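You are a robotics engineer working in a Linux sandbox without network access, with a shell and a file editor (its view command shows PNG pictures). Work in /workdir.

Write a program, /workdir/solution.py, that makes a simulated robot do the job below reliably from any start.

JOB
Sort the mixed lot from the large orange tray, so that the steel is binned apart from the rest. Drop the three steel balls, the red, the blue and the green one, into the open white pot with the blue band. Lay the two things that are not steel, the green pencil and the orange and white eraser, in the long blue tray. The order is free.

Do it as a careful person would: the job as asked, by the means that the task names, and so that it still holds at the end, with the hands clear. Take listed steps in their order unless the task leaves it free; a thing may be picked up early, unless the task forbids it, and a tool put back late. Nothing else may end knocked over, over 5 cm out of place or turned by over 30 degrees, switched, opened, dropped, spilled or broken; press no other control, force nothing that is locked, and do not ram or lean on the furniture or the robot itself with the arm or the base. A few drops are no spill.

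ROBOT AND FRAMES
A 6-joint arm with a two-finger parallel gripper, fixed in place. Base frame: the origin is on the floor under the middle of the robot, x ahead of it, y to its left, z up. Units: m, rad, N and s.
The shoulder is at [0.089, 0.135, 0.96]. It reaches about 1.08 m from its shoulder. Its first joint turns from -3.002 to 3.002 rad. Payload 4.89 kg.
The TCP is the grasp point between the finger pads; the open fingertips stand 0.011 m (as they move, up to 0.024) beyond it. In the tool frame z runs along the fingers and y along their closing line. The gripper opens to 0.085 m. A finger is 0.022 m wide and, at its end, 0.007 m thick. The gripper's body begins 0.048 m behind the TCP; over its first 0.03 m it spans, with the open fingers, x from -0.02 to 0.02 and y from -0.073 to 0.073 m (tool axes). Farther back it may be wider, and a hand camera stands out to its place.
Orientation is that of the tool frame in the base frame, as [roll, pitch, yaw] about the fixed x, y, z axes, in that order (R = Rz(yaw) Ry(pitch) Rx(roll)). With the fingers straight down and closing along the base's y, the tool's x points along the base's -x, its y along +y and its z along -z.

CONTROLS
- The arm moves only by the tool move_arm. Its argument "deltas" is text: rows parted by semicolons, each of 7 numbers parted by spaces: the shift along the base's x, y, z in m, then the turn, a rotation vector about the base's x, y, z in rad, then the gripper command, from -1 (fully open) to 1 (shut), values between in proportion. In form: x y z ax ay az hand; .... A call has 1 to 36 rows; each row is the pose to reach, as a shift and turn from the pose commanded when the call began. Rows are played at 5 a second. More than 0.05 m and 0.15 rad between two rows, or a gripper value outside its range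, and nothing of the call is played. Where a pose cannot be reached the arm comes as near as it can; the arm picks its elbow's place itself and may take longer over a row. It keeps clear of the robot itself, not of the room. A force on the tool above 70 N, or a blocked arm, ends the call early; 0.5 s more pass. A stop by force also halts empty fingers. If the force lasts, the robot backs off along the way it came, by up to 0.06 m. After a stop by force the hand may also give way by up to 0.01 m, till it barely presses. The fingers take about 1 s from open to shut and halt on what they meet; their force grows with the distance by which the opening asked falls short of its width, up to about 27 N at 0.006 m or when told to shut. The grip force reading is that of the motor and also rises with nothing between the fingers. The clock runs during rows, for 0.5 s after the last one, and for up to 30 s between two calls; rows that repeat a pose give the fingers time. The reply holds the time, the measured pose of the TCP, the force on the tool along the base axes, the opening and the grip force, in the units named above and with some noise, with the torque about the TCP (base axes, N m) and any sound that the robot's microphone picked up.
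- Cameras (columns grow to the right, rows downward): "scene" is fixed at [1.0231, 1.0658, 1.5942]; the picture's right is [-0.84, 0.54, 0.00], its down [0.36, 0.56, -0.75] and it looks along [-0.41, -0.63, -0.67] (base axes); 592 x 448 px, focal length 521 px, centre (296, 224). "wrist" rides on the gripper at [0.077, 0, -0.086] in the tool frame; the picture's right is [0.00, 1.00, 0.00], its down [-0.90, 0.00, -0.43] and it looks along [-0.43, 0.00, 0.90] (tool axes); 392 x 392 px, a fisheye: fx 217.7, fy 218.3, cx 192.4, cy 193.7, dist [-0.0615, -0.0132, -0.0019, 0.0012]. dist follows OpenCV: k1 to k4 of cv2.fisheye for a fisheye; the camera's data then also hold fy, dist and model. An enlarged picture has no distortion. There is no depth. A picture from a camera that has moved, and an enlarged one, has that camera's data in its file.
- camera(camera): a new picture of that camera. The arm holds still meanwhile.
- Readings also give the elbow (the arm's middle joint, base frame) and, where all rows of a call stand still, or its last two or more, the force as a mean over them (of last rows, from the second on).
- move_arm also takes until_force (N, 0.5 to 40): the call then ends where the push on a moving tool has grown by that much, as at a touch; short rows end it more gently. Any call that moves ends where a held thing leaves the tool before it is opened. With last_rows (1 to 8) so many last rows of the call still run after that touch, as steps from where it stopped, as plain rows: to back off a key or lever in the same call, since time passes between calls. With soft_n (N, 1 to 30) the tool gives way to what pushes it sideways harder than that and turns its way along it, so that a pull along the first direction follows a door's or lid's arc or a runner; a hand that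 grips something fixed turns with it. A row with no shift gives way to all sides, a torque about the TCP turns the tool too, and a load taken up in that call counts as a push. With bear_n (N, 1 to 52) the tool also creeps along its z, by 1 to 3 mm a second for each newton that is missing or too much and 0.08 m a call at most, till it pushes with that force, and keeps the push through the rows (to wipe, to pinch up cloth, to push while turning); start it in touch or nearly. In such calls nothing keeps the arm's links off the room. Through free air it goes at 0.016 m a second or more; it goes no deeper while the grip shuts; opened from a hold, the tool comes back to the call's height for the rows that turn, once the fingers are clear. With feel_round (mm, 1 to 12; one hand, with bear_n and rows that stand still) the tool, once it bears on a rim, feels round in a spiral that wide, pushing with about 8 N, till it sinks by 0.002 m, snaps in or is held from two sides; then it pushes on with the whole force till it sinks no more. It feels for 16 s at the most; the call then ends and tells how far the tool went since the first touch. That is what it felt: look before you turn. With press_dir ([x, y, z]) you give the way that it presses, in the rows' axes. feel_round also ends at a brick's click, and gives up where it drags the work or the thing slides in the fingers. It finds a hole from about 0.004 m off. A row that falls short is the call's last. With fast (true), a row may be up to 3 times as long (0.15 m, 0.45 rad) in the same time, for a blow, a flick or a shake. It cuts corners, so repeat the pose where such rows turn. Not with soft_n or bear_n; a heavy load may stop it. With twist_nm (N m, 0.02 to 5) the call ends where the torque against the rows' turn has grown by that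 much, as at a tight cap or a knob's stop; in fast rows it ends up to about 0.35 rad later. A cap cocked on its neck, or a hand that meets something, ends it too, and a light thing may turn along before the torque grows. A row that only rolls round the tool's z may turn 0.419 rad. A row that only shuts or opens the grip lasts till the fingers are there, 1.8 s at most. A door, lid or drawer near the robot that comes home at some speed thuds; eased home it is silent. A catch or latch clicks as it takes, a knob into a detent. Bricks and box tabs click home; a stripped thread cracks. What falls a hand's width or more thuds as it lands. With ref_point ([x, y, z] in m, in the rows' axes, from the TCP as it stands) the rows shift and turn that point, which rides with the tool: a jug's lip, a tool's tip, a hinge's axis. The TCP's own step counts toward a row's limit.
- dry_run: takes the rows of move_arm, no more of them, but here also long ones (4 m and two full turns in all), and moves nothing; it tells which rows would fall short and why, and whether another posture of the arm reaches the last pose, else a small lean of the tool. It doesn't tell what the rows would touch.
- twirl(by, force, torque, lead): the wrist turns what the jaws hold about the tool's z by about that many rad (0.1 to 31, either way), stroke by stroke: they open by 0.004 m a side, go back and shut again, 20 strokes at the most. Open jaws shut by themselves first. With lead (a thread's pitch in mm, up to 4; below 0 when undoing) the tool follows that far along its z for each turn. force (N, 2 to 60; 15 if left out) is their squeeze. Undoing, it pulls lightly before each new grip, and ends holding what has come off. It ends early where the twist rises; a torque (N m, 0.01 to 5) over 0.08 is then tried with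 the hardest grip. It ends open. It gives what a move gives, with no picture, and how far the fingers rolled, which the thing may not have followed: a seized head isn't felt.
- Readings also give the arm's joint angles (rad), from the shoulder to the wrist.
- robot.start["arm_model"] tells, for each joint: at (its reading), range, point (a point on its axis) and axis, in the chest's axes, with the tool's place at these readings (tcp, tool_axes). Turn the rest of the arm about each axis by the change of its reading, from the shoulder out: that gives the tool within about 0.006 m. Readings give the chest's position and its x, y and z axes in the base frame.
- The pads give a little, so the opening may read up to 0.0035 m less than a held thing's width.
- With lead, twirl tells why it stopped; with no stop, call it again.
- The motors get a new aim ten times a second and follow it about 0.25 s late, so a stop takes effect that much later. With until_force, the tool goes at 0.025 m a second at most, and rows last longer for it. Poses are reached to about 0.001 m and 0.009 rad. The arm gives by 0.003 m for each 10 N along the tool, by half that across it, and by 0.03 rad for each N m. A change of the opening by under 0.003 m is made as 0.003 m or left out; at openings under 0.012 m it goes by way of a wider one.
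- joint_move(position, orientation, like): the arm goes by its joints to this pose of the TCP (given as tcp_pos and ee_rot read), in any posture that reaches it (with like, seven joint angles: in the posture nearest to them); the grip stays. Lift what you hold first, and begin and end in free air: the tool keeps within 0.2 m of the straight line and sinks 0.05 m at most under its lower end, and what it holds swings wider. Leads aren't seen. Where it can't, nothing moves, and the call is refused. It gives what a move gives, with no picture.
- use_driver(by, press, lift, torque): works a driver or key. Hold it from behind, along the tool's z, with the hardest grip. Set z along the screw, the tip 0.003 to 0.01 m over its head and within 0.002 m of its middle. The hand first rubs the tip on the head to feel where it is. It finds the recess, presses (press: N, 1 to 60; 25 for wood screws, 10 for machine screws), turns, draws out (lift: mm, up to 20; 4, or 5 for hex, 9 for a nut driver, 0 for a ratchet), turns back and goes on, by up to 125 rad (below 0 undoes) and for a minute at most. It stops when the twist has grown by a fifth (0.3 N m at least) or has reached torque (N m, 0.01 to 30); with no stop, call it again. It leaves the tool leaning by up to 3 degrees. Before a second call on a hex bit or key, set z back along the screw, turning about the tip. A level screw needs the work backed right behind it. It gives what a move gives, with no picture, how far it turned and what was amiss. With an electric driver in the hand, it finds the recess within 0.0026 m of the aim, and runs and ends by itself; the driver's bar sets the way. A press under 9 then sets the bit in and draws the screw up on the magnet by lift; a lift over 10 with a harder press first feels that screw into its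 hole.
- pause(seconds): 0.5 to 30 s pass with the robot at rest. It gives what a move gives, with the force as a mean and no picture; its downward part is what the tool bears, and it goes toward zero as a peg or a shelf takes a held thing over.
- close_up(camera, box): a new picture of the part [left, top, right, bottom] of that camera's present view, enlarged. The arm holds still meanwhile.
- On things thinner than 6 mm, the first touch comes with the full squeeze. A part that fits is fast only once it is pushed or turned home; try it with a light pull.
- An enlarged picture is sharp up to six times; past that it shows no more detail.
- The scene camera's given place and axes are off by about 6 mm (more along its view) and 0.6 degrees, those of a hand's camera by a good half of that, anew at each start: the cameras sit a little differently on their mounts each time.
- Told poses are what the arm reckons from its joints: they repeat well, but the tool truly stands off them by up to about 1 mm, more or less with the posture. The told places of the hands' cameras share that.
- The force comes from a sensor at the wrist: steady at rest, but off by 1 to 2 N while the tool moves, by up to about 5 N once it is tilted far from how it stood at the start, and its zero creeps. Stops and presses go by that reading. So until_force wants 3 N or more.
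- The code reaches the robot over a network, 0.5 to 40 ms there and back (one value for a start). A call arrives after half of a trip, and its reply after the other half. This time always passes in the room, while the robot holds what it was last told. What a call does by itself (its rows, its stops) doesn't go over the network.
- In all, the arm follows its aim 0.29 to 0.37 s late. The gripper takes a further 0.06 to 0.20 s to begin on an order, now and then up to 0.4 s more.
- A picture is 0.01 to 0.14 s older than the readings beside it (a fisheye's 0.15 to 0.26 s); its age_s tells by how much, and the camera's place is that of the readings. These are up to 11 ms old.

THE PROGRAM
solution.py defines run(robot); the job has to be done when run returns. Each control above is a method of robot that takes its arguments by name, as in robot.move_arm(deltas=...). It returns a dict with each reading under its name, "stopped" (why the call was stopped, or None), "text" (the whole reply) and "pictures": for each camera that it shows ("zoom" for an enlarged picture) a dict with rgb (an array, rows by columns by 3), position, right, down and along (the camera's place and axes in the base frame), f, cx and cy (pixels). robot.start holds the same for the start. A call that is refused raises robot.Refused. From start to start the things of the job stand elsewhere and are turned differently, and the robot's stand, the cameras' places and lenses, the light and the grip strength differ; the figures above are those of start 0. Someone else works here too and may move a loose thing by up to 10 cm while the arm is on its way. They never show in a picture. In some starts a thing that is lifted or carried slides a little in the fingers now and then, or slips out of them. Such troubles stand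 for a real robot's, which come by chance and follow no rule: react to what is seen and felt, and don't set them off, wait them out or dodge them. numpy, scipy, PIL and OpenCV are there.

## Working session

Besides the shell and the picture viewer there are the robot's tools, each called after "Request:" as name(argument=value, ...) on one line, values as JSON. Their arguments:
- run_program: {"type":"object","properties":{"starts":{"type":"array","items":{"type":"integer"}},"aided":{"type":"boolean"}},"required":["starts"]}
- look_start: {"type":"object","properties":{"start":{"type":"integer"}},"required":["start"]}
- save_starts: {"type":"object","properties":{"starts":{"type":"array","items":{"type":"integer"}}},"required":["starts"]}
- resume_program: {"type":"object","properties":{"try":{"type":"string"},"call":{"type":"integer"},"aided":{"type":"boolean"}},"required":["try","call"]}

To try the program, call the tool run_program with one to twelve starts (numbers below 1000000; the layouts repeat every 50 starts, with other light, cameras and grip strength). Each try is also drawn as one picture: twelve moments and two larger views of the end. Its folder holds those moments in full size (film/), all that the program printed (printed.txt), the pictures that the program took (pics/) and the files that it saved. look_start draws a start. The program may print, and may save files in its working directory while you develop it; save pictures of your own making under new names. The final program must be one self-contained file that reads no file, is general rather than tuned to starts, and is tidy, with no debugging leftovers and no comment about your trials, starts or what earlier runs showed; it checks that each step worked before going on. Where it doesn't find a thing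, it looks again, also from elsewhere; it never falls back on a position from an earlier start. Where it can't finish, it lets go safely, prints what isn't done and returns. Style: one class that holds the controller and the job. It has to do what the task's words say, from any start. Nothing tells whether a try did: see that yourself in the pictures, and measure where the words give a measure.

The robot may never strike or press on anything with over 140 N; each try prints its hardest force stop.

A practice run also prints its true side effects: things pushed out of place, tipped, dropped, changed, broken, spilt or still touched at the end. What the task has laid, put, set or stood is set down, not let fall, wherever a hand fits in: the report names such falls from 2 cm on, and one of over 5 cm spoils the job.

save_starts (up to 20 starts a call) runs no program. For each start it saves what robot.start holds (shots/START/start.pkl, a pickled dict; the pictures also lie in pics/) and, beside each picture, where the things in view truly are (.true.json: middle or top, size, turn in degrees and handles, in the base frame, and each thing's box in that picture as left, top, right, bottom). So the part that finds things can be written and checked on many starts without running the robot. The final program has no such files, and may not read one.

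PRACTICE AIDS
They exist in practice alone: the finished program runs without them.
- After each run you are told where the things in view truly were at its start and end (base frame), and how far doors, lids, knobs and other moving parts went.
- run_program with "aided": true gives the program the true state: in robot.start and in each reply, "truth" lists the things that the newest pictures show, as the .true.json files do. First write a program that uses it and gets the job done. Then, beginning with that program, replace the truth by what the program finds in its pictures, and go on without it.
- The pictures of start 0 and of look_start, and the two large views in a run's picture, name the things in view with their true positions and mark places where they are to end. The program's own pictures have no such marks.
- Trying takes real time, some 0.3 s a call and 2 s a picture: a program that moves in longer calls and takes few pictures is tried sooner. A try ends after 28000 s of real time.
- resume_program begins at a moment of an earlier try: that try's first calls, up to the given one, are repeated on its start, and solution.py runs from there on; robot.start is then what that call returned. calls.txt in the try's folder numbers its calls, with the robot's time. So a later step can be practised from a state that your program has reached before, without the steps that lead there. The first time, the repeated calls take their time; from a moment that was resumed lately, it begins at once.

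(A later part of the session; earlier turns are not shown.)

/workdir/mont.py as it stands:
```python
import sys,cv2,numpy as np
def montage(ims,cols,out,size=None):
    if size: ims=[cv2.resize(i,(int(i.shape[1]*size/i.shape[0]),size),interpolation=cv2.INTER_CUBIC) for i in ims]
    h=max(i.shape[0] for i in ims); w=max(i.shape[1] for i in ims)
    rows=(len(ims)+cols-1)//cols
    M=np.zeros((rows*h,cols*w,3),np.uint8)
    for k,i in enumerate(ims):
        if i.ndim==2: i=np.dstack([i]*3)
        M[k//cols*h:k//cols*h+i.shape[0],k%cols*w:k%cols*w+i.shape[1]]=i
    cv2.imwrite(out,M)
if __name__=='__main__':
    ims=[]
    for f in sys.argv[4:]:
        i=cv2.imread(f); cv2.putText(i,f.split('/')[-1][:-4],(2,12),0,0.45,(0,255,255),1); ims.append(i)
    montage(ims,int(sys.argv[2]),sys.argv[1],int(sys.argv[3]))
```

```bash
cd /workdir && sed -n 520,1010p solution.py
```

```text
    def leaned(self, point, rotation, offset, back=0.0, least=0.0):
        """The pose that puts an offset of the tool at a point, leaning outward as far as reach demands.

        The pose is also in reach when drawn back along the tool. None where there is no such pose.
        """
        hinge = level(self.posture(point, -UP)[0] - np.pi / 2)
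        for lean in np.arange(least, 0.9, 0.02):
            turned = Rotation.from_rotvec(lean * hinge).as_matrix() @ rotation
            position, axis = point - turned @ offset, turned[:, 2]
            if all(self.posture(position - d * axis, axis)[2] > 0.008 for d in (0, back)):
                return (position, turned) if abs(self.roll(position, turned)) < ROLL_LIMIT else None
        return None

    def view_onto(self, spot, offset, roll, lean=0.0):
        """A pose from which the hand camera sees a spot on the floor, in front of the fingers."""
        point, roll = np.append(spot[:2], self.floor), np.clip(roll, -ROLL_OUTWARD, ROLL_OUTWARD)
        return self.leaned(point, self.rolled(point, -UP, roll), offset, least=lean)

    def view_into(self, pot):
        """A pose with the hand camera straight above the pot, so that all of its bottom is seen."""
        point = np.append(pot[:2], self.floor + 0.23)
        return self.leaned(point, self.facing_inward(point), HAND_CAMERA, least=0.1)

    def facing_inward(self, point):
        return self.rolled(point, -UP, np.copysign(ROLL_OUTWARD, self.roll(*self.aim)))

    def raised(self, pose, height):
        """The pose drawn back along the tool to at least a height over the floor, and kept in reach."""
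        position, axis = pose[0], pose[1][:, 2]
        position = position + axis * max(self.floor + height - position[2], 0) / axis[2]
        while self.posture(position, axis)[2] < 0.005:
            position = position - 0.002 * level(self.posture(position, axis)[0])
        return position, pose[1]

    def play(self, poses, **guard):
        """Send poses to the arm; False where a guarded move ends at a touch."""
        hand = np.clip(1 - 2 * self.opening / FULL_OPENING, -1, 1)
        while poses:
            rows = []
            for position, rotation in poses[:36]:
                turn = Rotation.from_matrix(rotation @ self.aim[1].T).as_rotvec()
                if np.linalg.norm(turn) > 2.9:
                    break
                rows.append(" ".join(f"{value:.5f}" for value in (*(position - self.aim[0]), *turn, hand)))
            self.reading = self.robot.move_arm(deltas=";".join(rows), **guard)
            self.aim, poses = poses[len(rows) - 1], poses[len(rows):]
            stopped = self.reading["stopped"]
            if stopped or np.linalg.norm(self.pose()[0] - self.aim[0]) > 0.006:
                self.aim = self.pose()
                if guard and stopped and self.still_holding():
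                    return False
                raise Mishap(stopped or "the arm fell short")
        return True

    def move(self, *goals, step=0.04, **guard):
        """Go through poses in straight lines, rolling the wrist the way that its range allows."""
        poses = []
        for (p0, r0), (p1, r1) in zip((self.aim,) + goals, goals):
            roll0, roll1, length = self.roll(p0, r0), self.roll(p1, r1), np.linalg.norm(p1 - p0)
            turn = abs(roll1 - roll0) + np.linalg.norm(r1[:, 2] - r0[:, 2]) + 2 * length
            count = int(max(length / step, turn / 0.135)) + 1
            for part in np.arange(1, count + 1) / count:
                position, axis = p0 + part * (p1 - p0), unit(r0[:, 2] + part * (r1[:, 2] - r0[:, 2]))
                poses.append((position, self.rolled(position, axis, roll0 + part * (roll1 - roll0))))
        return self.play(poses + poses[-1:] * (1 if guard else 2), **guard)

    def travel(self, goal, height=CLEAR_HEIGHT):
        """Go up to a height, across and down to a pose."""
        if goal is None:
            raise Mishap("the place is out of reach")
        self.move(self.raised(self.aim, height), self.raised(goal, height), goal, step=0.02 if self.held else 0.04)

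    def withdraw(self, height=CLEAR_HEIGHT):
        self.move(self.raised(self.aim, height), step=0.02)

    def change_side(self):
        """Roll the wrist in free air, so that the next look and the next grasp come from another side."""
        position, rotation = self.raised(self.aim, CLEAR_HEIGHT)
        roll = np.clip(wrap(self.roll(position, rotation) + 2.1), -ROLL_OUTWARD, ROLL_OUTWARD)
        self.travel((position, self.rolled(position, rotation[:, 2], roll)))

    def grip(self, opening):
        self.opening = opening
        self.play([self.aim] * 4)

    def feel_down(self, pose, force):
        """Go down along the tool to a pose, or a little past it, till a touch; gives the height over the pose."""
        position, rotation = pose
        if self.move((position - 0.008 * rotation[:, 2], rotation), step=0.005, until_force=force + 0.5):
            self.move((position + 0.007 * rotation[:, 2], rotation), step=0.002, until_force=force)
        return self.aim[0][2] - position[2]

    def shift(self, by, step=0.005):
        self.move((self.aim[0] + by, self.aim[1]), step=step)

    # ------------------------------------------------------------------ planning

    def obstacles(self, without):
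        """The snags, and points on the outlines of all known things but one, at their tops and halfway up."""
        points = list(self.snags)
        for name, place in self.where.items():
            half_x, half_y, top = SIZE[name]
            if name == without:
                continue
            if name == "pot" or name in BALLS:
                outline = circle(half_x, 0, 12 if name in BALLS else 80)[0]
            else:
                insets = (0, WALL) if name in TRAYS else (0,)
                outline = np.vstack([rectangle(half_x - d, half_y - d, 0, 0.003)[0] for d in insets])
            outline = to_base(outline, place)
            points += [np.column_stack([outline, np.full(len(outline), self.floor + z)]) for z in (top, top / 2)]
        return np.vstack(points)

    @staticmethod
    def clearance(points, opening):
        """The room between points, given from the fingertips in tool axes, and the fingers' way down."""
        room = np.inf
        for half_width, thickness, setback in FINGER_PARTS:
            aside = box_distance(points[..., :2], half_width, opening / 2 + thickness)
            below = points[..., 2] + setback
            distance = np.where((aside > 0) & (below > 0), np.hypot(aside, below), np.maximum(aside, below))
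            room = np.minimum(room, distance.min(axis=-1, initial=1.0))
        return room

    def stances(self, point, headings):
        """The tool's rotations that reach a point at these headings, with what speaks against each."""
        now = self.roll(*self.aim)
        for heading, pitch in product(headings, (0, -0.14, 0.14)):
            pose = self.leaned(point, self.downward(heading, pitch), (0, 0, self.tip_length(0)), back=0.04)
            if pose is not None:
                yield heading, pose[1], 0.0002 * abs(self.roll(*pose) - now) + 0.007 * abs(pitch)

    def plan_grasp(self, name):
        """The grasp that leaves the fingers most room and holds the thing well, or None.

        It is: the fingertips' middle as they touch the floor, the tool's rotation, the opening,
        the width that is gripped and the tool's heading against the thing.
        """
        place, (half_x, half_y, top) = self.where[name], SIZE[name]
        origin = np.append(place[:2], self.floor)
        points = self.obstacles(name) - origin
        points = points[np.linalg.norm(points[:, :2], axis=1) < half_x + 0.07]
        if name in BALLS:
            ways = [(np.arange(48) * np.pi / 24, 2 * half_y, np.linspace(-0.007, 0.007, 5))]
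        else:
            ways = [(place[2] + np.array([0, np.pi]), 2 * half_y, np.linspace(-0.6, 0.6, 13) * half_x)]
            if 2 * half_x < FULL_OPENING - 0.02:
                ways.append((place[2] + np.array([-1, 1]) * np.pi / 2, 2 * half_x, np.linspace(-0.006, 0.006, 5)))

        best, best_worth = None, -np.inf
        for headings, width, offsets in ways:
            for heading, rotation, drawback in self.stances(origin, headings):
                for gap in (0.008, 0.005, 0.003, 0.002):
                    opening = width + 2 * gap
                    lowest = np.abs(rotation[2, :2]) @ (PAD_HALF_WIDTH, opening / 2 + PAD_THICKNESS)
                    tips = top / 2 * UP + offsets[:, None] * rotation[:, 0]
                    bite = (lowest - tips[:, 2]) / rotation[2, 2]
                    tips = tips + bite[:, None] * rotation[:, 2]
                    room = np.minimum(self.clearance((points - tips[:, None]) @ rotation, opening), gap)
                    worth = (np.minimum(room, 0.004) + 0.1 * np.minimum(room, gap) + np.minimum(bite, 0.004)
                             - 0.0012 * np.abs(offsets) / offsets.max() - 0.001 * (offsets < -0.001)
                             - 0.012 * width - drawback)
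                    worth[(room < 0.0012) | (bite < min(0.002, top / 2 - 0.0035))] = -np.inf
                    pick = worth.argmax()
                    if worth[pick] > best_worth:
                        best_worth = worth[pick]
                        best = tips[pick], rotation, opening, width, heading - place[2]
        return best

    def plan_nudge(self, name):
        """Where and how the shut fingertips fit on a thing's top, and the way that frees it."""
        place, (half_x, half_y, top) = self.where[name], SIZE[name]
        origin = np.append(place[:2], self.floor)
        points = self.obstacles(name) - origin
        points = points[np.linalg.norm(points[:, :2], axis=1) < half_x + 0.07]
        best, best_worth = None, -np.inf
        for _, rotation, drawback in self.stances(origin, np.arange(48) * np.pi / 24):
            offsets = grid(np.linspace(-0.009, 0.009, 9), np.linspace(-0.005, 0.005, 5), 0)
            tips = top * UP + offsets @ rotation.T
            room = self.clearance((points - tips[:, None]) @ rotation, 0.002)
            worth = np.minimum(room, 0.002) - 0.1 * np.linalg.norm(offsets, axis=1) - drawback
            if worth.max() > best_worth:
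                best, best_worth = (tips[worth.argmax()], rotation), worth.max()
        if best is None or not len(points):
            raise GiveUp("it is out of reach")
        spine = level(place[2])
        away = np.outer(np.clip(points @ spine, half_y - half_x, half_x - half_y), spine) - points * (1, 1, 0)
        push = away / (np.linalg.norm(away, axis=1, keepdims=True) + 0.003) ** 4
        return (*best, unit(push.sum(axis=0)))

    def plan_lay(self):
        """The pose that lays the held thing in the blue tray, clear of the walls and of what lies there."""
        name, tray = self.held["name"], self.where["blue tray"]
        half_x, half_y, _ = SIZE[name]
        points = self.obstacles(name)
        points = points[np.linalg.norm(points[:, :2] - tray[:2], axis=1) < 0.15]
        spare_x, spare_y = np.subtract(SIZE["blue tray"], SIZE[name])[:2] - 0.012
        near_side = np.sign(to_local(self.root, tray)[1])
        wish = np.array([0, (0.021 if name == "pencil" else -0.014) * near_side])
        opening = self.held["width"] + 0.008
        best, best_worth = None, -np.inf
        for spot in grid(np.linspace(-spare_x, spare_x, 7), np.linspace(-spare_y, spare_y, 21), 0):
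            centre = np.append(to_base(spot, tray), self.floor)
            room = box_distance(to_local(points, np.append(centre[:2], tray[2])), half_x, half_y).min()
            for flip in (0, np.pi):
                rotation = self.downward(tray[2] + self.held["turn"] + flip)
                pose = self.leaned(centre, rotation, self.held["offset"], back=0.04)
                if pose is None:
                    continue
                tips = pose[0] + self.tip_length(opening) * pose[1][:, 2]
                fingers = self.clearance((points - tips) @ pose[1], opening)
                worth = (min(room, 0.01) + min(fingers, 0.005) - 0.04 * np.linalg.norm(spot[:2] - wish)
                         - 0.002 * abs(self.roll(*pose) - self.roll(*self.aim)) - 0.01 * np.hypot(*pose[1][:2, 2]))
                if worth > best_worth:
                    best, best_worth = pose, worth
        return best

    def plan_lay_across(self):
        """The pose that lays the held thing across the middle of the orange tray."""
        tray = self.where["orange tray"]
        poses = [self.leaned(np.append(tray[:2], self.floor), self.downward(tray[2] + self.held["turn"] + turn),
                             self.held["offset"], back=0.04) for turn in (-np.pi / 2, np.pi / 2)]
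        return min(filter(None, poses), key=lambda pose: abs(self.roll(*pose) - self.roll(*self.aim)), default=None)

    def plan_drop(self):
        """The pose with the fingertips well inside the pot."""
        point = np.append(self.where["pot"][:2], self.floor + SIZE["pot"][2] - 0.024)
        tips = (0, 0, self.tip_length(self.held["width"]))
        return self.leaned(point, self.facing_inward(point), tips, back=0.06, least=0.1)

    # ------------------------------------------------------------------ handling

    def still_holding(self):
        return not self.held or self.reading["grip_width"] > 0.4 * self.held["width"]

    def touching(self, name, tips, rotation, opening):
        """The pose with the fingertips' middle at `tips`, counted from a thing's place."""
        origin = np.append(self.where[name][:2], self.floor)
        return origin + tips - self.tip_length(opening) * rotation[:, 2], rotation

    def hover(self, name, tips, rotation, opening):
        """Bring the fingers over a thing and look; True where it lies just as it was expected."""
        expected = self.where[name]
        self.withdraw()
        self.grip(opening)
        self.travel(self.raised(self.touching(name, tips, rotation, opening), LOW_HEIGHT + 0.006 + 1.5 * tips[2]))
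        if not self.notice([name], self.look(expected, SIZE[name][0] + 0.03), expected):
            raise Mishap("it is not seen under the hand")
        shift = apart(self.where[name], expected)
        turn = 0 if name in BALLS else abs(wrap(self.where[name][2] - expected[2], np.pi))
        if shift > 0.008 + SIZE[name][0] / 4 or turn > 0.2:
            raise Mishap("it has moved")
        return shift < 0.003 and turn < 0.04

    def reach_down(self, name, tips, rotation):
        """Lower the hovering fingers till they touch; gives how much higher than planned they did."""
        pose = self.touching(name, tips, rotation, self.opening)
        self.move(self.raised(pose, LOW_HEIGHT - 0.004), step=0.01)
        return self.feel_down(pose, 3.5)

    def take(self, name, tips, rotation, width, turn):
        """Reach down to a thing of this width, grip it and lift it. `turn` is the tool's heading against it."""
        opening, height = self.opening, self.reach_down(name, tips, rotation)
        if height > 0.0045:
            pads = grid((-0.007, 0.007), np.array([-0.5, 0.5]) * (opening + PAD_THICKNESS), self.tip_length(opening))
            self.snags.append(self.aim[0] + pads @ rotation.T)
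            raise Mishap("a finger met something on its way down")
        self.shift((0.001 + self.tip_length(width) - self.tip_length(opening)) * UP)
        self.grip(0)
        if not 0.4 * width < self.reading["grip_width"] < width + 0.003:
            self.grip(opening)
            raise Mishap("the fingers missed it")
        origin = np.append(self.where[name][:2], self.floor + height)
        self.held = dict(name=name, width=self.reading["grip_width"], turn=turn,
                         offset=(origin - self.aim[0]) @ rotation, taken_at=self.aim)
        self.snags = []
        self.withdraw(LOW_HEIGHT)

    def pick(self, name):
        """Take up a thing that has just been located."""
        for _ in range(4):
            grasp = self.plan_grasp(name)
            if grasp is None:
                self.nudge(name)
                raise Mishap("there was no room for the fingers")
            tips, rotation, opening, width, turn = grasp
            if self.hover(name, tips, rotation, opening):
                self.take(name, tips, rotation, width, turn)
                return
        raise Mishap("it does not lie still")

    def nudge(self, name):
        """Draw a thing away from what hems it in, with a fingertip on its top."""
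        before = self.before_nudge.setdefault(name, dict(self.where))
        if any(apart(self.where[vessel], before[vessel]) > 0.022 for vessel in VESSELS):
            raise GiveUp("it cannot be freed without dragging something else along")
        tips, rotation, way = self.plan_nudge(name)
        self.hover(name, tips, rotation, 0.002)
        self.reach_down(name, tips, rotation)
        self.shift(-0.001 * UP)
        self.shift(0.02 * way, step=0.004)

    def carry_height(self, goal):
        """Low, unless the pot is near the way."""
        way = np.linspace(self.aim[0], goal[0], 40)[:, :2]
        near_pot = np.linalg.norm(way - self.where["pot"][:2], axis=1).min() < 0.16
        return CLEAR_HEIGHT if near_pot else LOW_HEIGHT

    def bring_over(self, home, plan, height):
        """Carry the held thing over its home and look, until that stands where it was expected."""
        settled = False
        for _ in range(7):
            expected, pose = self.where[home], plan()
            if pose is None:
                raise Mishap(f"the {home} is out of reach")
            if settled:
                self.move(self.raised(pose, height), step=0.01)
                return pose
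            self.travel(self.raised(pose, height), self.carry_height(pose))
            views = self.look(expected, SIZE[home][0] + 0.03)
            if not self.still_holding():
                raise Mishap("the fingers are empty")
            if not self.notice([home], views, expected):
                self.locate(home)
                continue
            if home in TRAYS:
                self.notice([name for name in LOT if HOME[name] == home and name != self.held["name"]], views, expected)
            turned = abs(wrap(self.where[home][2] - expected[2], np.pi)) if home in TRAYS else 0
            settled = apart(self.where[home], expected) < 0.004 and turned < 0.05
        raise Mishap(f"the {home} does not stand still")

    def under_hand(self):
        """The place of the held thing."""
        position, rotation = self.pose()
        return np.append((position + rotation @ self.held["offset"])[:2],
                         np.arctan2(rotation[1, 0], rotation[0, 0]) - self.held["turn"])

    def let_go(self):
        name, width = self.held["name"], self.held["width"]
        self.where[name], self.held = self.under_hand(), None
        self.grip(width + 0.009)

    def set_down(self):
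        """Ease the touch of the held thing, let go of it and leave."""
        self.shift(0.001 * UP)
        self.let_go()
        self.withdraw()

    def lay(self, tray, plan):
        """Lower the held thing into a tray till it touches, and leave it there."""
        if self.feel_down(self.bring_over(tray, plan, LOW_HEIGHT), 5) > 0.018:
            raise Mishap(f"something is in the way in the {tray}")
        self.set_down()

    def drop(self):
        """Lower the held ball into the pot and let go, unless the bench shows where the pot's mouth should be."""
        pose = self.bring_over("pot", self.plan_drop, CLEAR_HEIGHT)
        if not self.move(pose, step=0.005, until_force=4) and self.aim[0][2] > pose[0][2] + 0.012:
            raise Mishap("the fingers met the pot's rim")
        mouth = circle(0.035, self.floor + SIZE["pot"][2], 48)[0] + (*self.where["pot"][:2], 0)
        if self.seen_mean(self.sample(self.take_view("wrist"), "warm", mouth[None]), 0.01)[0] > 0.5:
            raise Mishap("the pot is no longer under the hand")
        self.let_go()
        self.withdraw()

    def turn_over(self):
        """Bring a tipped eraser into the emptied orange tray or, once there, roll it onto its next face."""
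        self.turns_left -= 1
        place, tray = self.where["eraser"], self.where["orange tray"]
        if apart(place, tray) > 0.02 or abs(np.cos(place[2] - tray[2])) > 0.3:
            self.pick("eraser")
            self.lay("orange tray", self.plan_lay_across)
            return
        turn = np.copysign(np.pi / 2, to_local(self.where["pot"], place)[1])  # the hand tilts away from the pot
        upright, before, after = (self.downward(place[2] + turn, pitch) for pitch in (0, *TURNING_PITCHES))
        length = 2 * SIZE["eraser"][0]
        self.hover("eraser", 0.006 * UP, upright, length + 0.014)
        self.take("eraser", PAD_HALF_WIDTH * abs(before[2, 0]) * UP, before, length, turn)
        position = np.append(tray[:2], self.floor) - after @ self.held["offset"]
        self.move((position + 0.025 * UP, after), step=0.01)
        if self.move((position, after), step=0.002, until_force=4):
            raise Mishap("it did not touch down")
        self.set_down()

    def recover(self):
        """Get the hand empty and clear; what it still holds is set down where it was taken."""
        for attempt in range(5):
            try:
                if self.held and self.still_holding() and attempt < 3:
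                    pose = self.held["taken_at"]
                    self.travel(self.raised(pose, LOW_HEIGHT), self.carry_height(pose))
                    self.feel_down(pose, 4)
                if self.held:
                    self.let_go()
                self.withdraw()
                self.change_side()
                return
            except self.troubles as trouble:
                print(f"clearing the hand: {trouble}")

    # ------------------------------------------------------------------ the job

    def lies_at_home(self, name):
        """Whether a thing, as last seen, is inside its home and rests on no wall and on no other thing."""
        place, home, (half_x, half_y, _) = self.where[name], self.where[HOME[name]], SIZE[name]
        if name in BALLS:
            return apart(place, home) < SIZE["pot"][0] - WALL
        inside = box_distance(to_local(place, home), *SIZE["blue tray"][:2]) < 0
        return inside and box_distance(to_local(self.obstacles(name), place), half_x, half_y - 0.002).min() > 0

    def is_tipped(self):
        """Whether the eraser, just located, shows no lettering from two sides; glare may hide it from one."""
        if not self.turns_left or self.shows_print():
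            return False
        self.change_side()
        self.locate("eraser")
        return not self.shows_print()

    def inspect(self, name):
        """Look for a thing and tell how it lies: "home", "astray" or "tipped"."""
        seen = self.locate(name)
        if name == "eraser" and self.is_tipped():
            return "tipped"
        if HOME[name] not in seen and self.lies_at_home(name):
            self.locate(HOME[name])
        return "home" if self.lies_at_home(name) else "astray"

    def is_sorted(self, name):
        return self.inspect(name) == "home"

    def survey(self):
        """Find the lot, get to know the hand camera by it, and find the places that it is to go to."""
        self.locate("orange tray")
        tray = self.where["orange tray"]
        views = self.look(tray, 0.14)
        for name in LOT:
            place = self.find(name, views, tray, 0.12)
            if place is not None:
                self.where[name] = place
        if "eraser" in self.where and self.is_tipped():
            self.turns_left = 0  # it is untouched, so its faces cannot be told apart
        if not any(ball in self.where for ball in BALLS):
            self.locate(BALLS[0])
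        self.calibrate()
        self.locate("pot")
        self.locate("blue tray")
        return True

    def sort(self, name):
        """Do the next step that a thing needs; True where it is seen to need none."""
        state = self.inspect(name)
        if state == "tipped":
            self.turn_over()
        elif state == "astray":
            self.pick(name)
            if name in BALLS:
                self.drop()
            else:
                self.lay("blue tray", self.plan_lay)
        return state == "home"

    def insist(self, label, step, attempts=ATTEMPTS):
        """Repeat a step until it gives True, clearing the hand after each trouble."""
        for _ in range(attempts):
            try:
                if step():
                    return True
            except (*self.troubles, GiveUp) as trouble:
                print(f"{label}: {trouble}")
                self.recover()
                if isinstance(trouble, GiveUp):
                    break
        return False

    def work(self):
        """Sort the lot, look it all over, and take up again what is not in its place."""
        left = LOT
        if self.insist("survey", self.survey):
            for _ in range(ROUNDS):
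                for name in left:
                    self.insist(name, partial(self.sort, name))
                left = [name for name in LOT[::-1] if not self.insist(name, partial(self.is_sorted, name), 2)]
                if not left:
                    break
        print("Not sorted: " + ", ".join(left) if left else "Everything is sorted.")


def run(robot):
    Sorter(robot).work()
```

Request:
run_program(starts=[40,41,42,43,44,45,46,47,48,49])

```text
start 40: the program ran to its end; ended at 266 s after 188 calls; force stops 0; side effects: none; picture: runs/029_start40/film.png
truly, at the start (base frame, m): red ball middle [0.76, 0.569, 0.808], turned -45.0 degrees; ball pot middle [0.993, 0.276, 0.83], turned -24.0 degrees; blue ball middle [0.728, 0.544, 0.808], turned -45.0 degrees; green ball middle [0.718, 0.598, 0.808], turned -45.0 degrees; eraser middle [0.672, 0.643, 0.808], turned -45.0 degrees; blue rail tray top [0.45, 0.834, 0.802], turned -69.0 degrees; pencil middle [0.661, 0.562, 0.806], turned -45.0 degrees
truly, at the end (base frame, m): red ball middle [0.986, 0.307, 0.808], turned 57.0 degrees; ball pot middle [0.993, 0.276, 0.83], turned -24.0 degrees; eraser middle [0.466, 0.839, 0.808], turned -69.0 degrees; blue rail tray top [0.45, 0.834, 0.802], turned -69.0 degrees; pencil middle [0.433, 0.82, 0.806], turned -69.0 degrees; blue rail tray middle [0.45, 0.834, 0.807], turned -69.0 degrees; bench scale tare button middle [0.595, 0.959, 0.819], slid to -0.0 (shut 0.0, open 0.002); orange battery middle [0.674, 0.848, 0.807], turned -41.0 degrees; orange battery middle [0.696, 0.87, 0.807], turned -53.0 degrees; yellow battery tray middle [0.704, 0.845, 0.805], turned -39.0 degrees; grey battery middle [0.725, 0.827,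 0.807], turned 33.0 degrees; bench scale middle [0.608, 1.061, 0.809], turned -40.0 degrees; orange block tray middle [0.689, 0.59, 0.808], turned -45.0 degrees; silver ball middle [0.799, 0.776, 0.811], turned -45.0 degrees; wooden ball dish middle [0.803, 0.76, 0.811], turned -45.0 degrees; battery tester middle [0.811, 0.907, 0.808], turned -37.0 degrees
truly, parts that move: yellow release key slides from 0 (shut) to 5 (open) mm: -0 at the start, -0 to -0 on the way, -0 at the end; green lever turns from 0 (shut) to 360 (open) degrees: -0 at the start, -0 to -0 on the way, -0 at the end; lift switch slides from 0 (shut) to 5 (open) mm: 0 at the start, 0 to 0 on the way, 0 at the end; bench scale tare button slides from 0 (shut) to 2 (open) mm: -0 at the start, -0 to -0 on the way, -0 at the end; test key slides from 0 (shut) to 3 (open) mm: -0 at the start, -0 to -0 on the way, -0 at the end
Everything is sorted.

start 41: the program ran to its end; ended at 277 s after 192 calls; force stops 0; side effects: none; picture: runs/029_start41/film.png
truly, at the start (base frame, m): ball pot middle [1.02, 0.351, 0.83], turned 72.0 degrees; eraser middle [0.672, 0.643, 0.808], turned -45.0 degrees; blue rail tray top [0.513, 0.827, 0.802], turned 142.0 degrees; pencil middle [0.661, 0.562, 0.806], turned -45.0 degrees
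truly, at the end (base frame, m): ball pot middle [1.02, 0.351, 0.83], turned 72.0 degrees; eraser middle [0.523, 0.84, 0.808], turned -39.0 degrees; blue rail tray top [0.514, 0.827, 0.802], turned 142.0 degrees; pencil middle [0.501, 0.809, 0.806], turned -39.0 degrees; blue rail tray middle [0.514, 0.827, 0.807], turned 142.0 degrees; bench scale tare button middle [0.595, 0.959, 0.819], slid to -0.0 (shut 0.0, open 0.002); orange battery middle [0.674, 0.848, 0.807], turned -41.0 degrees; orange battery middle [0.696, 0.87, 0.807], turned -53.0 degrees; yellow battery tray middle [0.704, 0.845, 0.805], turned -39.0 degrees; grey battery middle [0.725, 0.827, 0.807], turned 33.0 degrees; orange block tray middle [0.689, 0.59, 0.808], turned -45.0 degrees; bench scale middle [0.608, 1.061, 0.809], turned -40.0 degrees; silver ball middle [0.799, 0.776, 0.811], turned -45.0 degrees; wooden ball dish middle [0.803, 0.76, 0.811], turned -45.0 degrees; test key middle [0.821, 0.888, 0.818], slid to -0.0 (shut 0.0, open 0.003); battery tester middle [0.811, 0.907, 0.808], turned -37.0 degrees
truly, parts that move: yellow release key slides from 0 (shut) to 5 (open) mm: -0 at the start, -0 to -0 on the way, -0 at the end; green lever turns from 0 (shut) to 360 (open) degrees: -0 at the start, -0 to -0 on the way, -0 at the end; bench scale tare button slides from 0 (shut) to 2 (open) mm: -0 at the start, -0 to -0 on the way, -0 at the end; test key slides from 0 (shut) to 3 (open) mm: -0 at the start, -0 to -0 on the way, -0 at the end; lift switch slides from 0 (shut) to 5 (open) mm: 0 at the start, 0 to 0 on the way, 0 at the end; tester bay contact spring slides from 0 (shut) to 2 (open) mm: -0 at the start, -0 to -0 on the way, -0 at the end
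Everything is sorted.

start 42: the program ran to its end; ended at 263 s after 192 calls; force stops 0; side effects: none; picture: runs/029_start42/film.png
truly, at the start (base frame, m): red ball middle [0.725, 0.605, 0.808], turned -45.0 degrees; ball pot middle [0.859, 0.455, 0.83], turned 172.0 degrees; blue ball middle [0.693, 0.58, 0.808], turned -45.0 degrees; green ball middle [0.682, 0.633, 0.808], turned -45.0 degrees; eraser middle [0.636, 0.679, 0.808], turned -45.0 degrees; blue rail tray top [0.457, 0.761, 0.802], turned -38.0 degrees; pencil middle [0.626, 0.598, 0.806], turned -45.0 degrees
truly, at the end (base frame, m): ball pot middle [0.859, 0.455, 0.83], turned 172.0 degrees; eraser middle [0.465, 0.772, 0.808], turned -37.0 degrees; blue rail tray top [0.457, 0.761, 0.802], turned -38.0 degrees; pencil middle [0.443, 0.742, 0.806], turned -38.0 degrees; blue rail tray middle [0.457, 0.761, 0.807], turned -38.0 degrees; orange block tray middle [0.654, 0.626, 0.808], turned -45.0 degrees; orange battery middle [0.639, 0.884, 0.807], turned -41.0 degrees; yellow battery tray middle [0.668, 0.88, 0.805], turned -39.0 degrees; orange battery middle [0.661, 0.906, 0.807], turned -53.0 degrees; grey battery middle [0.69, 0.863, 0.807], turned 33.0 degrees; silver ball middle [0.764, 0.812, 0.811], turned -45.0 degrees; wooden ball dish middle [0.767, 0.795, 0.811], turned -45.0 degrees; bench scale middle [0.573, 1.096, 0.809], turned -40.0 degrees; battery tester middle [0.776, 0.942, 0.808], turned -37.0 degrees
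truly, parts that move: yellow release key slides from 0 (shut) to 5 (open) mm: -0 at the start, -0 to -0 on the way, -0 at the end; green lever turns from 0 (shut) to 360 (open) degrees: -0 at the start, -0 to -0 on the way, -0 at the end; bench scale tare button slides from 0 (shut) to 2 (open) mm: -0 at the start, -0 to -0 on the way, -0 at the end; test key slides from 0 (shut) to 3 (open) mm: -0 at the start, -0 to -0 on the way, -0 at the end
pencil: stopped in row 7: the held thing left the tool; the commanded pose is now the measured one
Everything is sorted.

start 43: the program ran to its end; ended at 264 s after 192 calls; force stops 0; side effects: none; picture: runs/029_start43/film.png
truly, at the start (base frame, m): red ball middle [0.689, 0.569, 0.808], turned -45.0 degrees; ball pot middle [0.725, 0.457, 0.83], turned 173.0 degrees; blue ball middle [0.658, 0.544, 0.808], turned -45.0 degrees; green ball middle [0.647, 0.598, 0.808], turned -45.0 degrees; eraser middle [0.601, 0.643, 0.808], turned -45.0 degrees; blue rail tray top [0.402, 0.793, 0.802], turned -127.0 degrees; pencil middle [0.59, 0.562, 0.806], turned -45.0 degrees
truly, at the end (base frame, m): ball pot middle [0.726, 0.457, 0.83], turned 173.0 degrees; eraser middle [0.389, 0.802, 0.808], turned 53.0 degrees; blue rail tray top [0.402, 0.794, 0.802], turned -127.0 degrees; pencil middle [0.419, 0.782, 0.806], turned -127.0 degrees; blue rail tray middle [0.402, 0.794, 0.807], turned -127.0 degrees; orange battery middle [0.603, 0.848, 0.807], turned -41.0 degrees; bench scale tare button middle [0.524, 0.959, 0.819], slid to -0.0 (shut 0.0, open 0.002); orange battery middle [0.625, 0.87, 0.807], turned -53.0 degrees; yellow battery tray middle [0.633, 0.845, 0.805], turned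 -39.0 degrees; grey battery middle [0.655, 0.827, 0.807], turned 33.0 degrees; orange block tray middle [0.619, 0.591, 0.808], turned -45.0 degrees; bench scale middle [0.537, 1.061, 0.809], turned -40.0 degrees; silver ball middle [0.728, 0.776, 0.811], turned -45.0 degrees; wooden ball dish middle [0.732, 0.76, 0.811], turned -45.0 degrees; tester bay contact spring middle [0.728, 0.929, 0.814], slid to -0.0 (shut 0.0, open 0.002); test key middle [0.75, 0.888, 0.818], slid to -0.0 (shut 0.0, open 0.003)
truly, parts that move: yellow release key slides from 0 (shut) to 5 (open) mm: -0 at the start, -0 to -0 on the way, -0 at the end; green lever turns from 0 (shut) to 360 (open) degrees: -0 at the start, -0 to -0 on the way, -0 at the end; bench scale tare button slides from 0 (shut) to 2 (open) mm: -0 at the start, -0 to -0 on the way, -0 at the end; test key slides from 0 (shut) to 3 (open) mm: -0 at the start, -0 to -0 on the way, -0 at the end; tester bay contact spring slides from 0 (shut) to 2 (open) mm: -0 at the start, -0 to -0 on the way, -0 at the end
Everything is sorted.

start 44: the program ran to its end; ended at 260 s after 191 calls; force stops 0; side effects: none; picture: runs/029_start44/film.png
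truly, at the start (base frame, m): red ball middle [0.689, 0.569, 0.808], turned -45.0 degrees; ball pot middle [0.716, 0.375, 0.83], turned 143.0 degrees; blue ball middle [0.658, 0.544, 0.808], turned -45.0 degrees; green ball middle [0.647, 0.598, 0.808], turned -45.0 degrees; eraser middle [0.601, 0.643, 0.808], turned -45.0 degrees; blue rail tray top [0.357, 0.795, 0.802], turned 114.0 degrees; pencil middle [0.59, 0.562, 0.806], turned -45.0 degrees
truly, at the end (base frame, m): ball pot middle [0.716, 0.375, 0.83], turned 143.0 degrees; eraser middle [0.369, 0.802, 0.808], turned -67.0 degrees; blue rail tray top [0.357, 0.796, 0.802], turned 114.0 degrees; pencil middle [0.336, 0.784, 0.806], turned -66.0 degrees; blue rail tray middle [0.357, 0.796, 0.807], turned 114.0 degrees; bench scale tare button middle [0.524, 0.959, 0.819], slid to -0.0 (shut 0.0, open 0.002); orange battery middle [0.603, 0.848, 0.807], turned -41.0 degrees; orange battery middle [0.625, 0.87, 0.807], turned -53.0 degrees; yellow battery tray middle [0.633, 0.845, 0.805], turned -39.0 degrees; grey battery middle [0.655, 0.827, 0.807], turned 33.0 degrees; bench scale middle [0.537, 1.061, 0.809], turned -40.0 degrees; orange block tray middle [0.619, 0.59, 0.808], turned -45.0 degrees; wooden ball dish middle [0.732, 0.76, 0.811], turned -45.0 degrees
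truly, parts that move: yellow release key slides from 0 (shut) to 5 (open) mm: -0 at the start, -0 to -0 on the way, -0 at the end; test key slides from 0 (shut) to 3 (open) mm: -0 at the start, -0 to -0 on the way, -0 at the end; bench scale tare button slides from 0 (shut) to 2 (open) mm: -0 at the start, -0 to -0 on the way, -0 at the end
Everything is sorted.

start 45: the program ran to its end; ended at 251 s after 182 calls; force stops 0; side effects: none; picture: runs/029_start45/film.png
truly, at the start (base frame, m): ball pot middle [0.97, 0.316, 0.83], turned 117.0 degrees; eraser middle [0.636, 0.538, 0.808], turned -45.0 degrees; blue rail tray top [0.47, 0.742, 0.802], turned 151.0 degrees; pencil middle [0.626, 0.456, 0.806], turned -45.0 degrees
truly, at the end (base frame, m): red ball middle [0.97, 0.347, 0.808], turned 30.0 degrees; ball pot middle [0.97, 0.315, 0.83], turned 117.0 degrees; blue ball middle [0.939, 0.32, 0.808], turned 117.0 degrees; green ball middle [0.968, 0.325, 0.808], turned 48.0 degrees; eraser middle [0.478, 0.754, 0.808], turned -29.0 degrees; blue rail tray top [0.47, 0.742, 0.802], turned 151.0 degrees; pencil middle [0.461, 0.722, 0.806], turned -29.0 degrees; blue rail tray middle [0.47, 0.742, 0.807], turned 151.0 degrees; bench scale tare button middle [0.559, 0.854, 0.819], slid to -0.0 (shut 0.0, open 0.002); orange battery middle [0.638, 0.742, 0.807], turned -41.0 degrees; orange battery middle [0.66, 0.765, 0.807], turned -53.0 degrees; yellow battery tray middle [0.668, 0.739, 0.805], turned -39.0 degrees; grey battery middle [0.69, 0.722, 0.807], turned 33.0 degrees; bench scale middle [0.572, 0.955, 0.809], turned -40.0 degrees; silver ball middle [0.763, 0.671, 0.811], turned -45.0 degrees; orange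 block tray middle [0.654, 0.485, 0.808], turned -45.0 degrees
truly, parts that move: teal release key slides from 0 (shut) to 5 (open) mm: -0 at the start, -0 to -0 on the way, -0 at the end; yellow release key slides from 0 (shut) to 5 (open) mm: -0 at the start, -0 to -0 on the way, -0 at the end; green lever turns from 0 (shut) to 360 (open) degrees: -0 at the start, -0 to -0 on the way, -0 at the end; lift switch slides from 0 (shut) to 5 (open) mm: 0 at the start, 0 to 0 on the way, 0 at the end; bench scale tare button slides from 0 (shut) to 2 (open) mm: -0 at the start, -0 to -0 on the way, -0 at the end; test key slides from 0 (shut) to 3 (open) mm: -0 at the start, -0 to -0 on the way, -0 at the end
Everything is sorted.

start 46: the program ran to its end; ended at 250 s after 188 calls; force stops 0; side effects: none; picture: runs/029_start46/film.png
truly, at the start (base frame, m): ball pot middle [0.775, 0.395, 0.83], turned 109.0 degrees; eraser middle [0.672, 0.643, 0.808], turned -45.0 degrees; blue rail tray top [0.456, 0.77, 0.802], turned 93.0 degrees; pencil middle [0.661, 0.562, 0.806], turned -45.0 degrees
truly, at the end (base frame, m): ball pot middle [0.775, 0.394, 0.83], turned 109.0 degrees; eraser middle [0.473, 0.771, 0.808], turned -87.0 degrees; blue rail tray top [0.456, 0.77, 0.802], turned 93.0 degrees; pencil middle [0.435, 0.767, 0.806], turned -87.0 degrees; blue rail tray middle [0.456, 0.77, 0.807], turned 93.0 degrees; bench scale tare button middle [0.595, 0.959, 0.819], slid to -0.0 (shut 0.0, open 0.002); orange battery middle [0.674, 0.848, 0.807], turned -41.0 degrees; orange battery middle [0.696, 0.87, 0.807], turned -53.0 degrees; yellow battery tray middle [0.704, 0.845, 0.805], turned -39.0 degrees; grey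 battery middle [0.725, 0.827, 0.807], turned 33.0 degrees; orange block tray middle [0.689, 0.59, 0.808], turned -45.0 degrees; bench scale middle [0.608, 1.061, 0.809], turned -40.0 degrees; silver ball middle [0.799, 0.776, 0.811], turned -45.0 degrees; wooden ball dish middle [0.803, 0.76, 0.811], turned -45.0 degrees; test key middle [0.821, 0.888, 0.818], slid to -0.0 (shut 0.0, open 0.003); battery tester middle [0.811, 0.907, 0.808], turned -37.0 degrees
truly, parts that move: test key slides from 0 (shut) to 3 (open) mm: -0 at the start, -0 to -0 on the way, -0 at the end; yellow release key slides from 0 (shut) to 5 (open) mm: -0 at the start, -0 to -0 on the way, -0 at the end; green lever turns from 0 (shut) to 360 (open) degrees: -0 at the start, -0 to -0 on the way, -0 at the end; bench scale tare button slides from 0 (shut) to 2 (open) mm: -0 at the start, -0 to -0 on the way, -0 at the end
Everything is sorted.

start 47: the program ran to its end; ended at 264 s after 191 calls; force stops 0; side effects: none; picture: runs/029_start47/film.png
truly, at the start (base frame, m): red ball middle [0.725, 0.534, 0.808], turned -45.0 degrees; ball pot middle [0.913, 0.447, 0.83], turned 132.0 degrees; blue ball middle [0.693, 0.509, 0.808], turned -45.0 degrees; green ball middle [0.682, 0.562, 0.808], turned -45.0 degrees; eraser middle [0.636, 0.608, 0.808], turned -45.0 degrees; blue rail tray top [0.426, 0.89, 0.802], turned -53.0 degrees; pencil middle [0.626, 0.527, 0.806], turned -45.0 degrees
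truly, at the end (base frame, m): ball pot middle [0.913, 0.447, 0.83], turned 132.0 degrees; blue ball middle [0.914, 0.415, 0.808], turned 63.0 degrees; green ball middle [0.932, 0.421, 0.808], turned 134.0 degrees; eraser middle [0.451, 0.882, 0.808], turned -53.0 degrees; blue rail tray top [0.426, 0.89, 0.802], turned -53.0 degrees; pencil middle [0.412, 0.878, 0.806], turned -53.0 degrees; blue rail tray middle [0.426, 0.89, 0.807], turned -53.0 degrees; bench scale tare button middle [0.559, 0.924, 0.819], slid to -0.0 (shut 0.0, open 0.002); orange battery middle [0.638, 0.813, 0.807], turned -41.0 degrees; bench scale middle [0.572, 1.026, 0.809], turned -40.0 degrees; orange battery middle [0.66, 0.835, 0.807], turned -53.0 degrees; yellow battery tray middle [0.668, 0.81, 0.805], turned -39.0 degrees; grey battery middle [0.69, 0.792, 0.807], turned 33.0 degrees; battery tester middle [0.775, 0.872, 0.808], turned -37.0 degrees; silver ball middle [0.763, 0.741, 0.811], turned -45.0 degrees; test key middle [0.785, 0.853, 0.818], slid to -0.0 (shut 0.0, open 0.003)
truly, parts that move: yellow release key slides from 0 (shut) to 5 (open) mm: -0 at the start, -0 to -0 on the way, -0 at the end; green lever turns from 0 (shut) to 360 (open) degrees: -0 at the start, -0 to -0 on the way, -0 at the end; teal release key slides from 0 (shut) to 5 (open) mm: -0 at the start, -0 to -0 on the way, -0 at the end; bench scale tare button slides from 0 (shut) to 2 (open) mm: -0 at the start, -0 to -0 on the way, -0 at the end; test key slides from 0 (shut) to 3 (open) mm: -0 at the start, -0 to -0 on the way, -0 at the end
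Everything is sorted.

start 48: the program ran to its end; ended at 261 s after 188 calls; force stops 0; side effects: none; picture: runs/029_start48/film.png
truly, at the start (base frame, m): ball pot middle [0.751, 0.413, 0.83], turned -51.0 degrees; eraser middle [0.354, 0.679, 0.808], turned -45.0 degrees; blue rail tray top [0.213, 0.824, 0.802], turned 105.0 degrees; pencil middle [0.343, 0.598, 0.806], turned -45.0 degrees
truly, at the end (base frame, m): ball pot middle [0.751, 0.413, 0.83], turned -51.0 degrees; eraser middle [0.226, 0.827, 0.808], turned -76.0 degrees; blue rail tray top [0.213, 0.824, 0.802], turned 105.0 degrees; pencil middle [0.191, 0.816, 0.806], turned -76.0 degrees; blue rail tray middle [0.213, 0.824, 0.807], turned 105.0 degrees; orange battery middle [0.356, 0.884, 0.807], turned -41.0 degrees; bench scale tare button middle [0.277, 0.995, 0.819], slid to -0.0 (shut 0.0, open 0.002); orange battery middle [0.378, 0.906, 0.807], turned -53.0 degrees; yellow battery tray middle [0.385, 0.88, 0.805], turned -39.0 degrees; grey battery middle [0.407, 0.863, 0.807], turned 33.0 degrees; orange block tray middle [0.371, 0.626, 0.808], turned -45.0 degrees; silver ball middle [0.481, 0.812, 0.811], turned -45.0 degrees; wooden ball dish middle [0.484, 0.795, 0.811], turned -45.0 degrees; bench scale middle [0.29, 1.096, 0.809], turned -40.0 degrees; battery tester middle [0.493, 0.942, 0.808], turned -37.0 degrees; red tray for flat batteries middle [0.477, 1.1, 0.805], turned -54.0 degrees
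truly, parts that move: yellow release key slides from 0 (shut) to 5 (open) mm: -0 at the start, -0 to -0 on the way, -0 at the end; test key slides from 0 (shut) to 3 (open) mm: -0 at the start, -0 to -0 on the way, -0 at the end; green lever turns from 0 (shut) to 360 (open) degrees: -0 at the start, -0 to -0 on the way, -0 at the end; teal release key slides from 0 (shut) to 5 (open) mm: -0 at the start, -0 to -0 on the way, -0 at the end; lift switch slides from 0 (shut) to 5 (open) mm: 0 at the start, 0 to 0 on the way, 0 at the end; bench scale tare button slides from 0 (shut) to 2 (open) mm: -0 at the start, -0 to -0 on the way, -0 at the end
Everything is sorted.

start 49: the program ran to its end; ended at 267 s after 191 calls; force stops 0; side effects: none; picture: runs/029_start49/film.png
truly, at the start (base frame, m): red ball middle [0.689, 0.569, 0.808], turned -45.0 degrees; ball pot middle [0.726, 0.377, 0.83], turned 174.0 degrees; blue ball middle [0.658, 0.544, 0.808], turned -45.0 degrees; green ball middle [0.647, 0.598, 0.808], turned -45.0 degrees; eraser middle [0.601, 0.643, 0.808], turned -45.0 degrees; blue rail tray top [0.321, 0.891, 0.802], turned 159.0 degrees; pencil middle [0.59, 0.562, 0.806], turned -45.0 degrees
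truly, at the end (base frame, m): red ball middle [0.696, 0.372, 0.808], turned 115.0 degrees; ball pot middle [0.727, 0.377, 0.83], turned 174.0 degrees; blue ball middle [0.724, 0.383, 0.808], turned -50.0 degrees; eraser middle [0.326, 0.905, 0.808], turned -21.0 degrees; blue rail tray top [0.321, 0.891, 0.802], turned 159.0 degrees; pencil middle [0.314, 0.868, 0.806], turned -21.0 degrees; blue rail tray middle [0.321, 0.891, 0.807], turned 159.0 degrees; bench scale tare button middle [0.524, 0.959, 0.819], slid to -0.0 (shut 0.0, open 0.002); orange battery middle [0.603, 0.848, 0.807], turned -41.0 degrees; bench scale middle [0.537, 1.061, 0.809], turned -40.0 degrees; orange battery middle [0.625, 0.87, 0.807], turned -53.0 degrees; yellow battery tray middle [0.633, 0.845, 0.805], turned -39.0 degrees; grey battery middle [0.655, 0.827, 0.807], turned 33.0 degrees; orange block tray middle [0.619, 0.59, 0.808], turned -45.0 degrees
truly, parts that move: yellow release key slides from 0 (shut) to 5 (open) mm: -0 at the start, -0 to -0 on the way, -0 at the end; green lever turns from 0 (shut) to 360 (open) degrees: -0 at the start, -0 to -0 on the way, -0 at the end; bench scale tare button slides from 0 (shut) to 2 (open) mm: -0 at the start, -0 to -0 on the way, -0 at the end; test key slides from 0 (shut) to 3 (open) mm: -0 at the start, -0 to -0 on the way, -0 at the end
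Everything is sorted.
```

```bash
cd /workdir && cat ends.py && python3 ends.py 'runs/029*' && ls -la pics/a.png
```

```text
import sys,glob,cv2,json,numpy as np
from mont import montage
ims=[]
for d in sorted(glob.glob(sys.argv[1])):
    Z=sorted(glob.glob(d+'/pics/*zoom*.png'))
    C=[json.load(open(z[:-4]+'.json')) for z in Z]
    last=np.array(C[-1]['position']); k=max(i for i,c in enumerate(C) if np.linalg.norm(np.array(c['position'])-last)>0.25)
    for z in (Z[k],Z[-1]):
        i=cv2.imread(z); cv2.putText(i,d.split('_')[-1],(4,22),0,0.8,(0,255,255),2); ims.append(i)
montage(ims,6 if len(ims)>20 else 4 if len(ims)<9 else 5,'pics/a.png',280)
-rw-r--r-- 1 agent agent 2528101 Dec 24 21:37 pics/a.png
```

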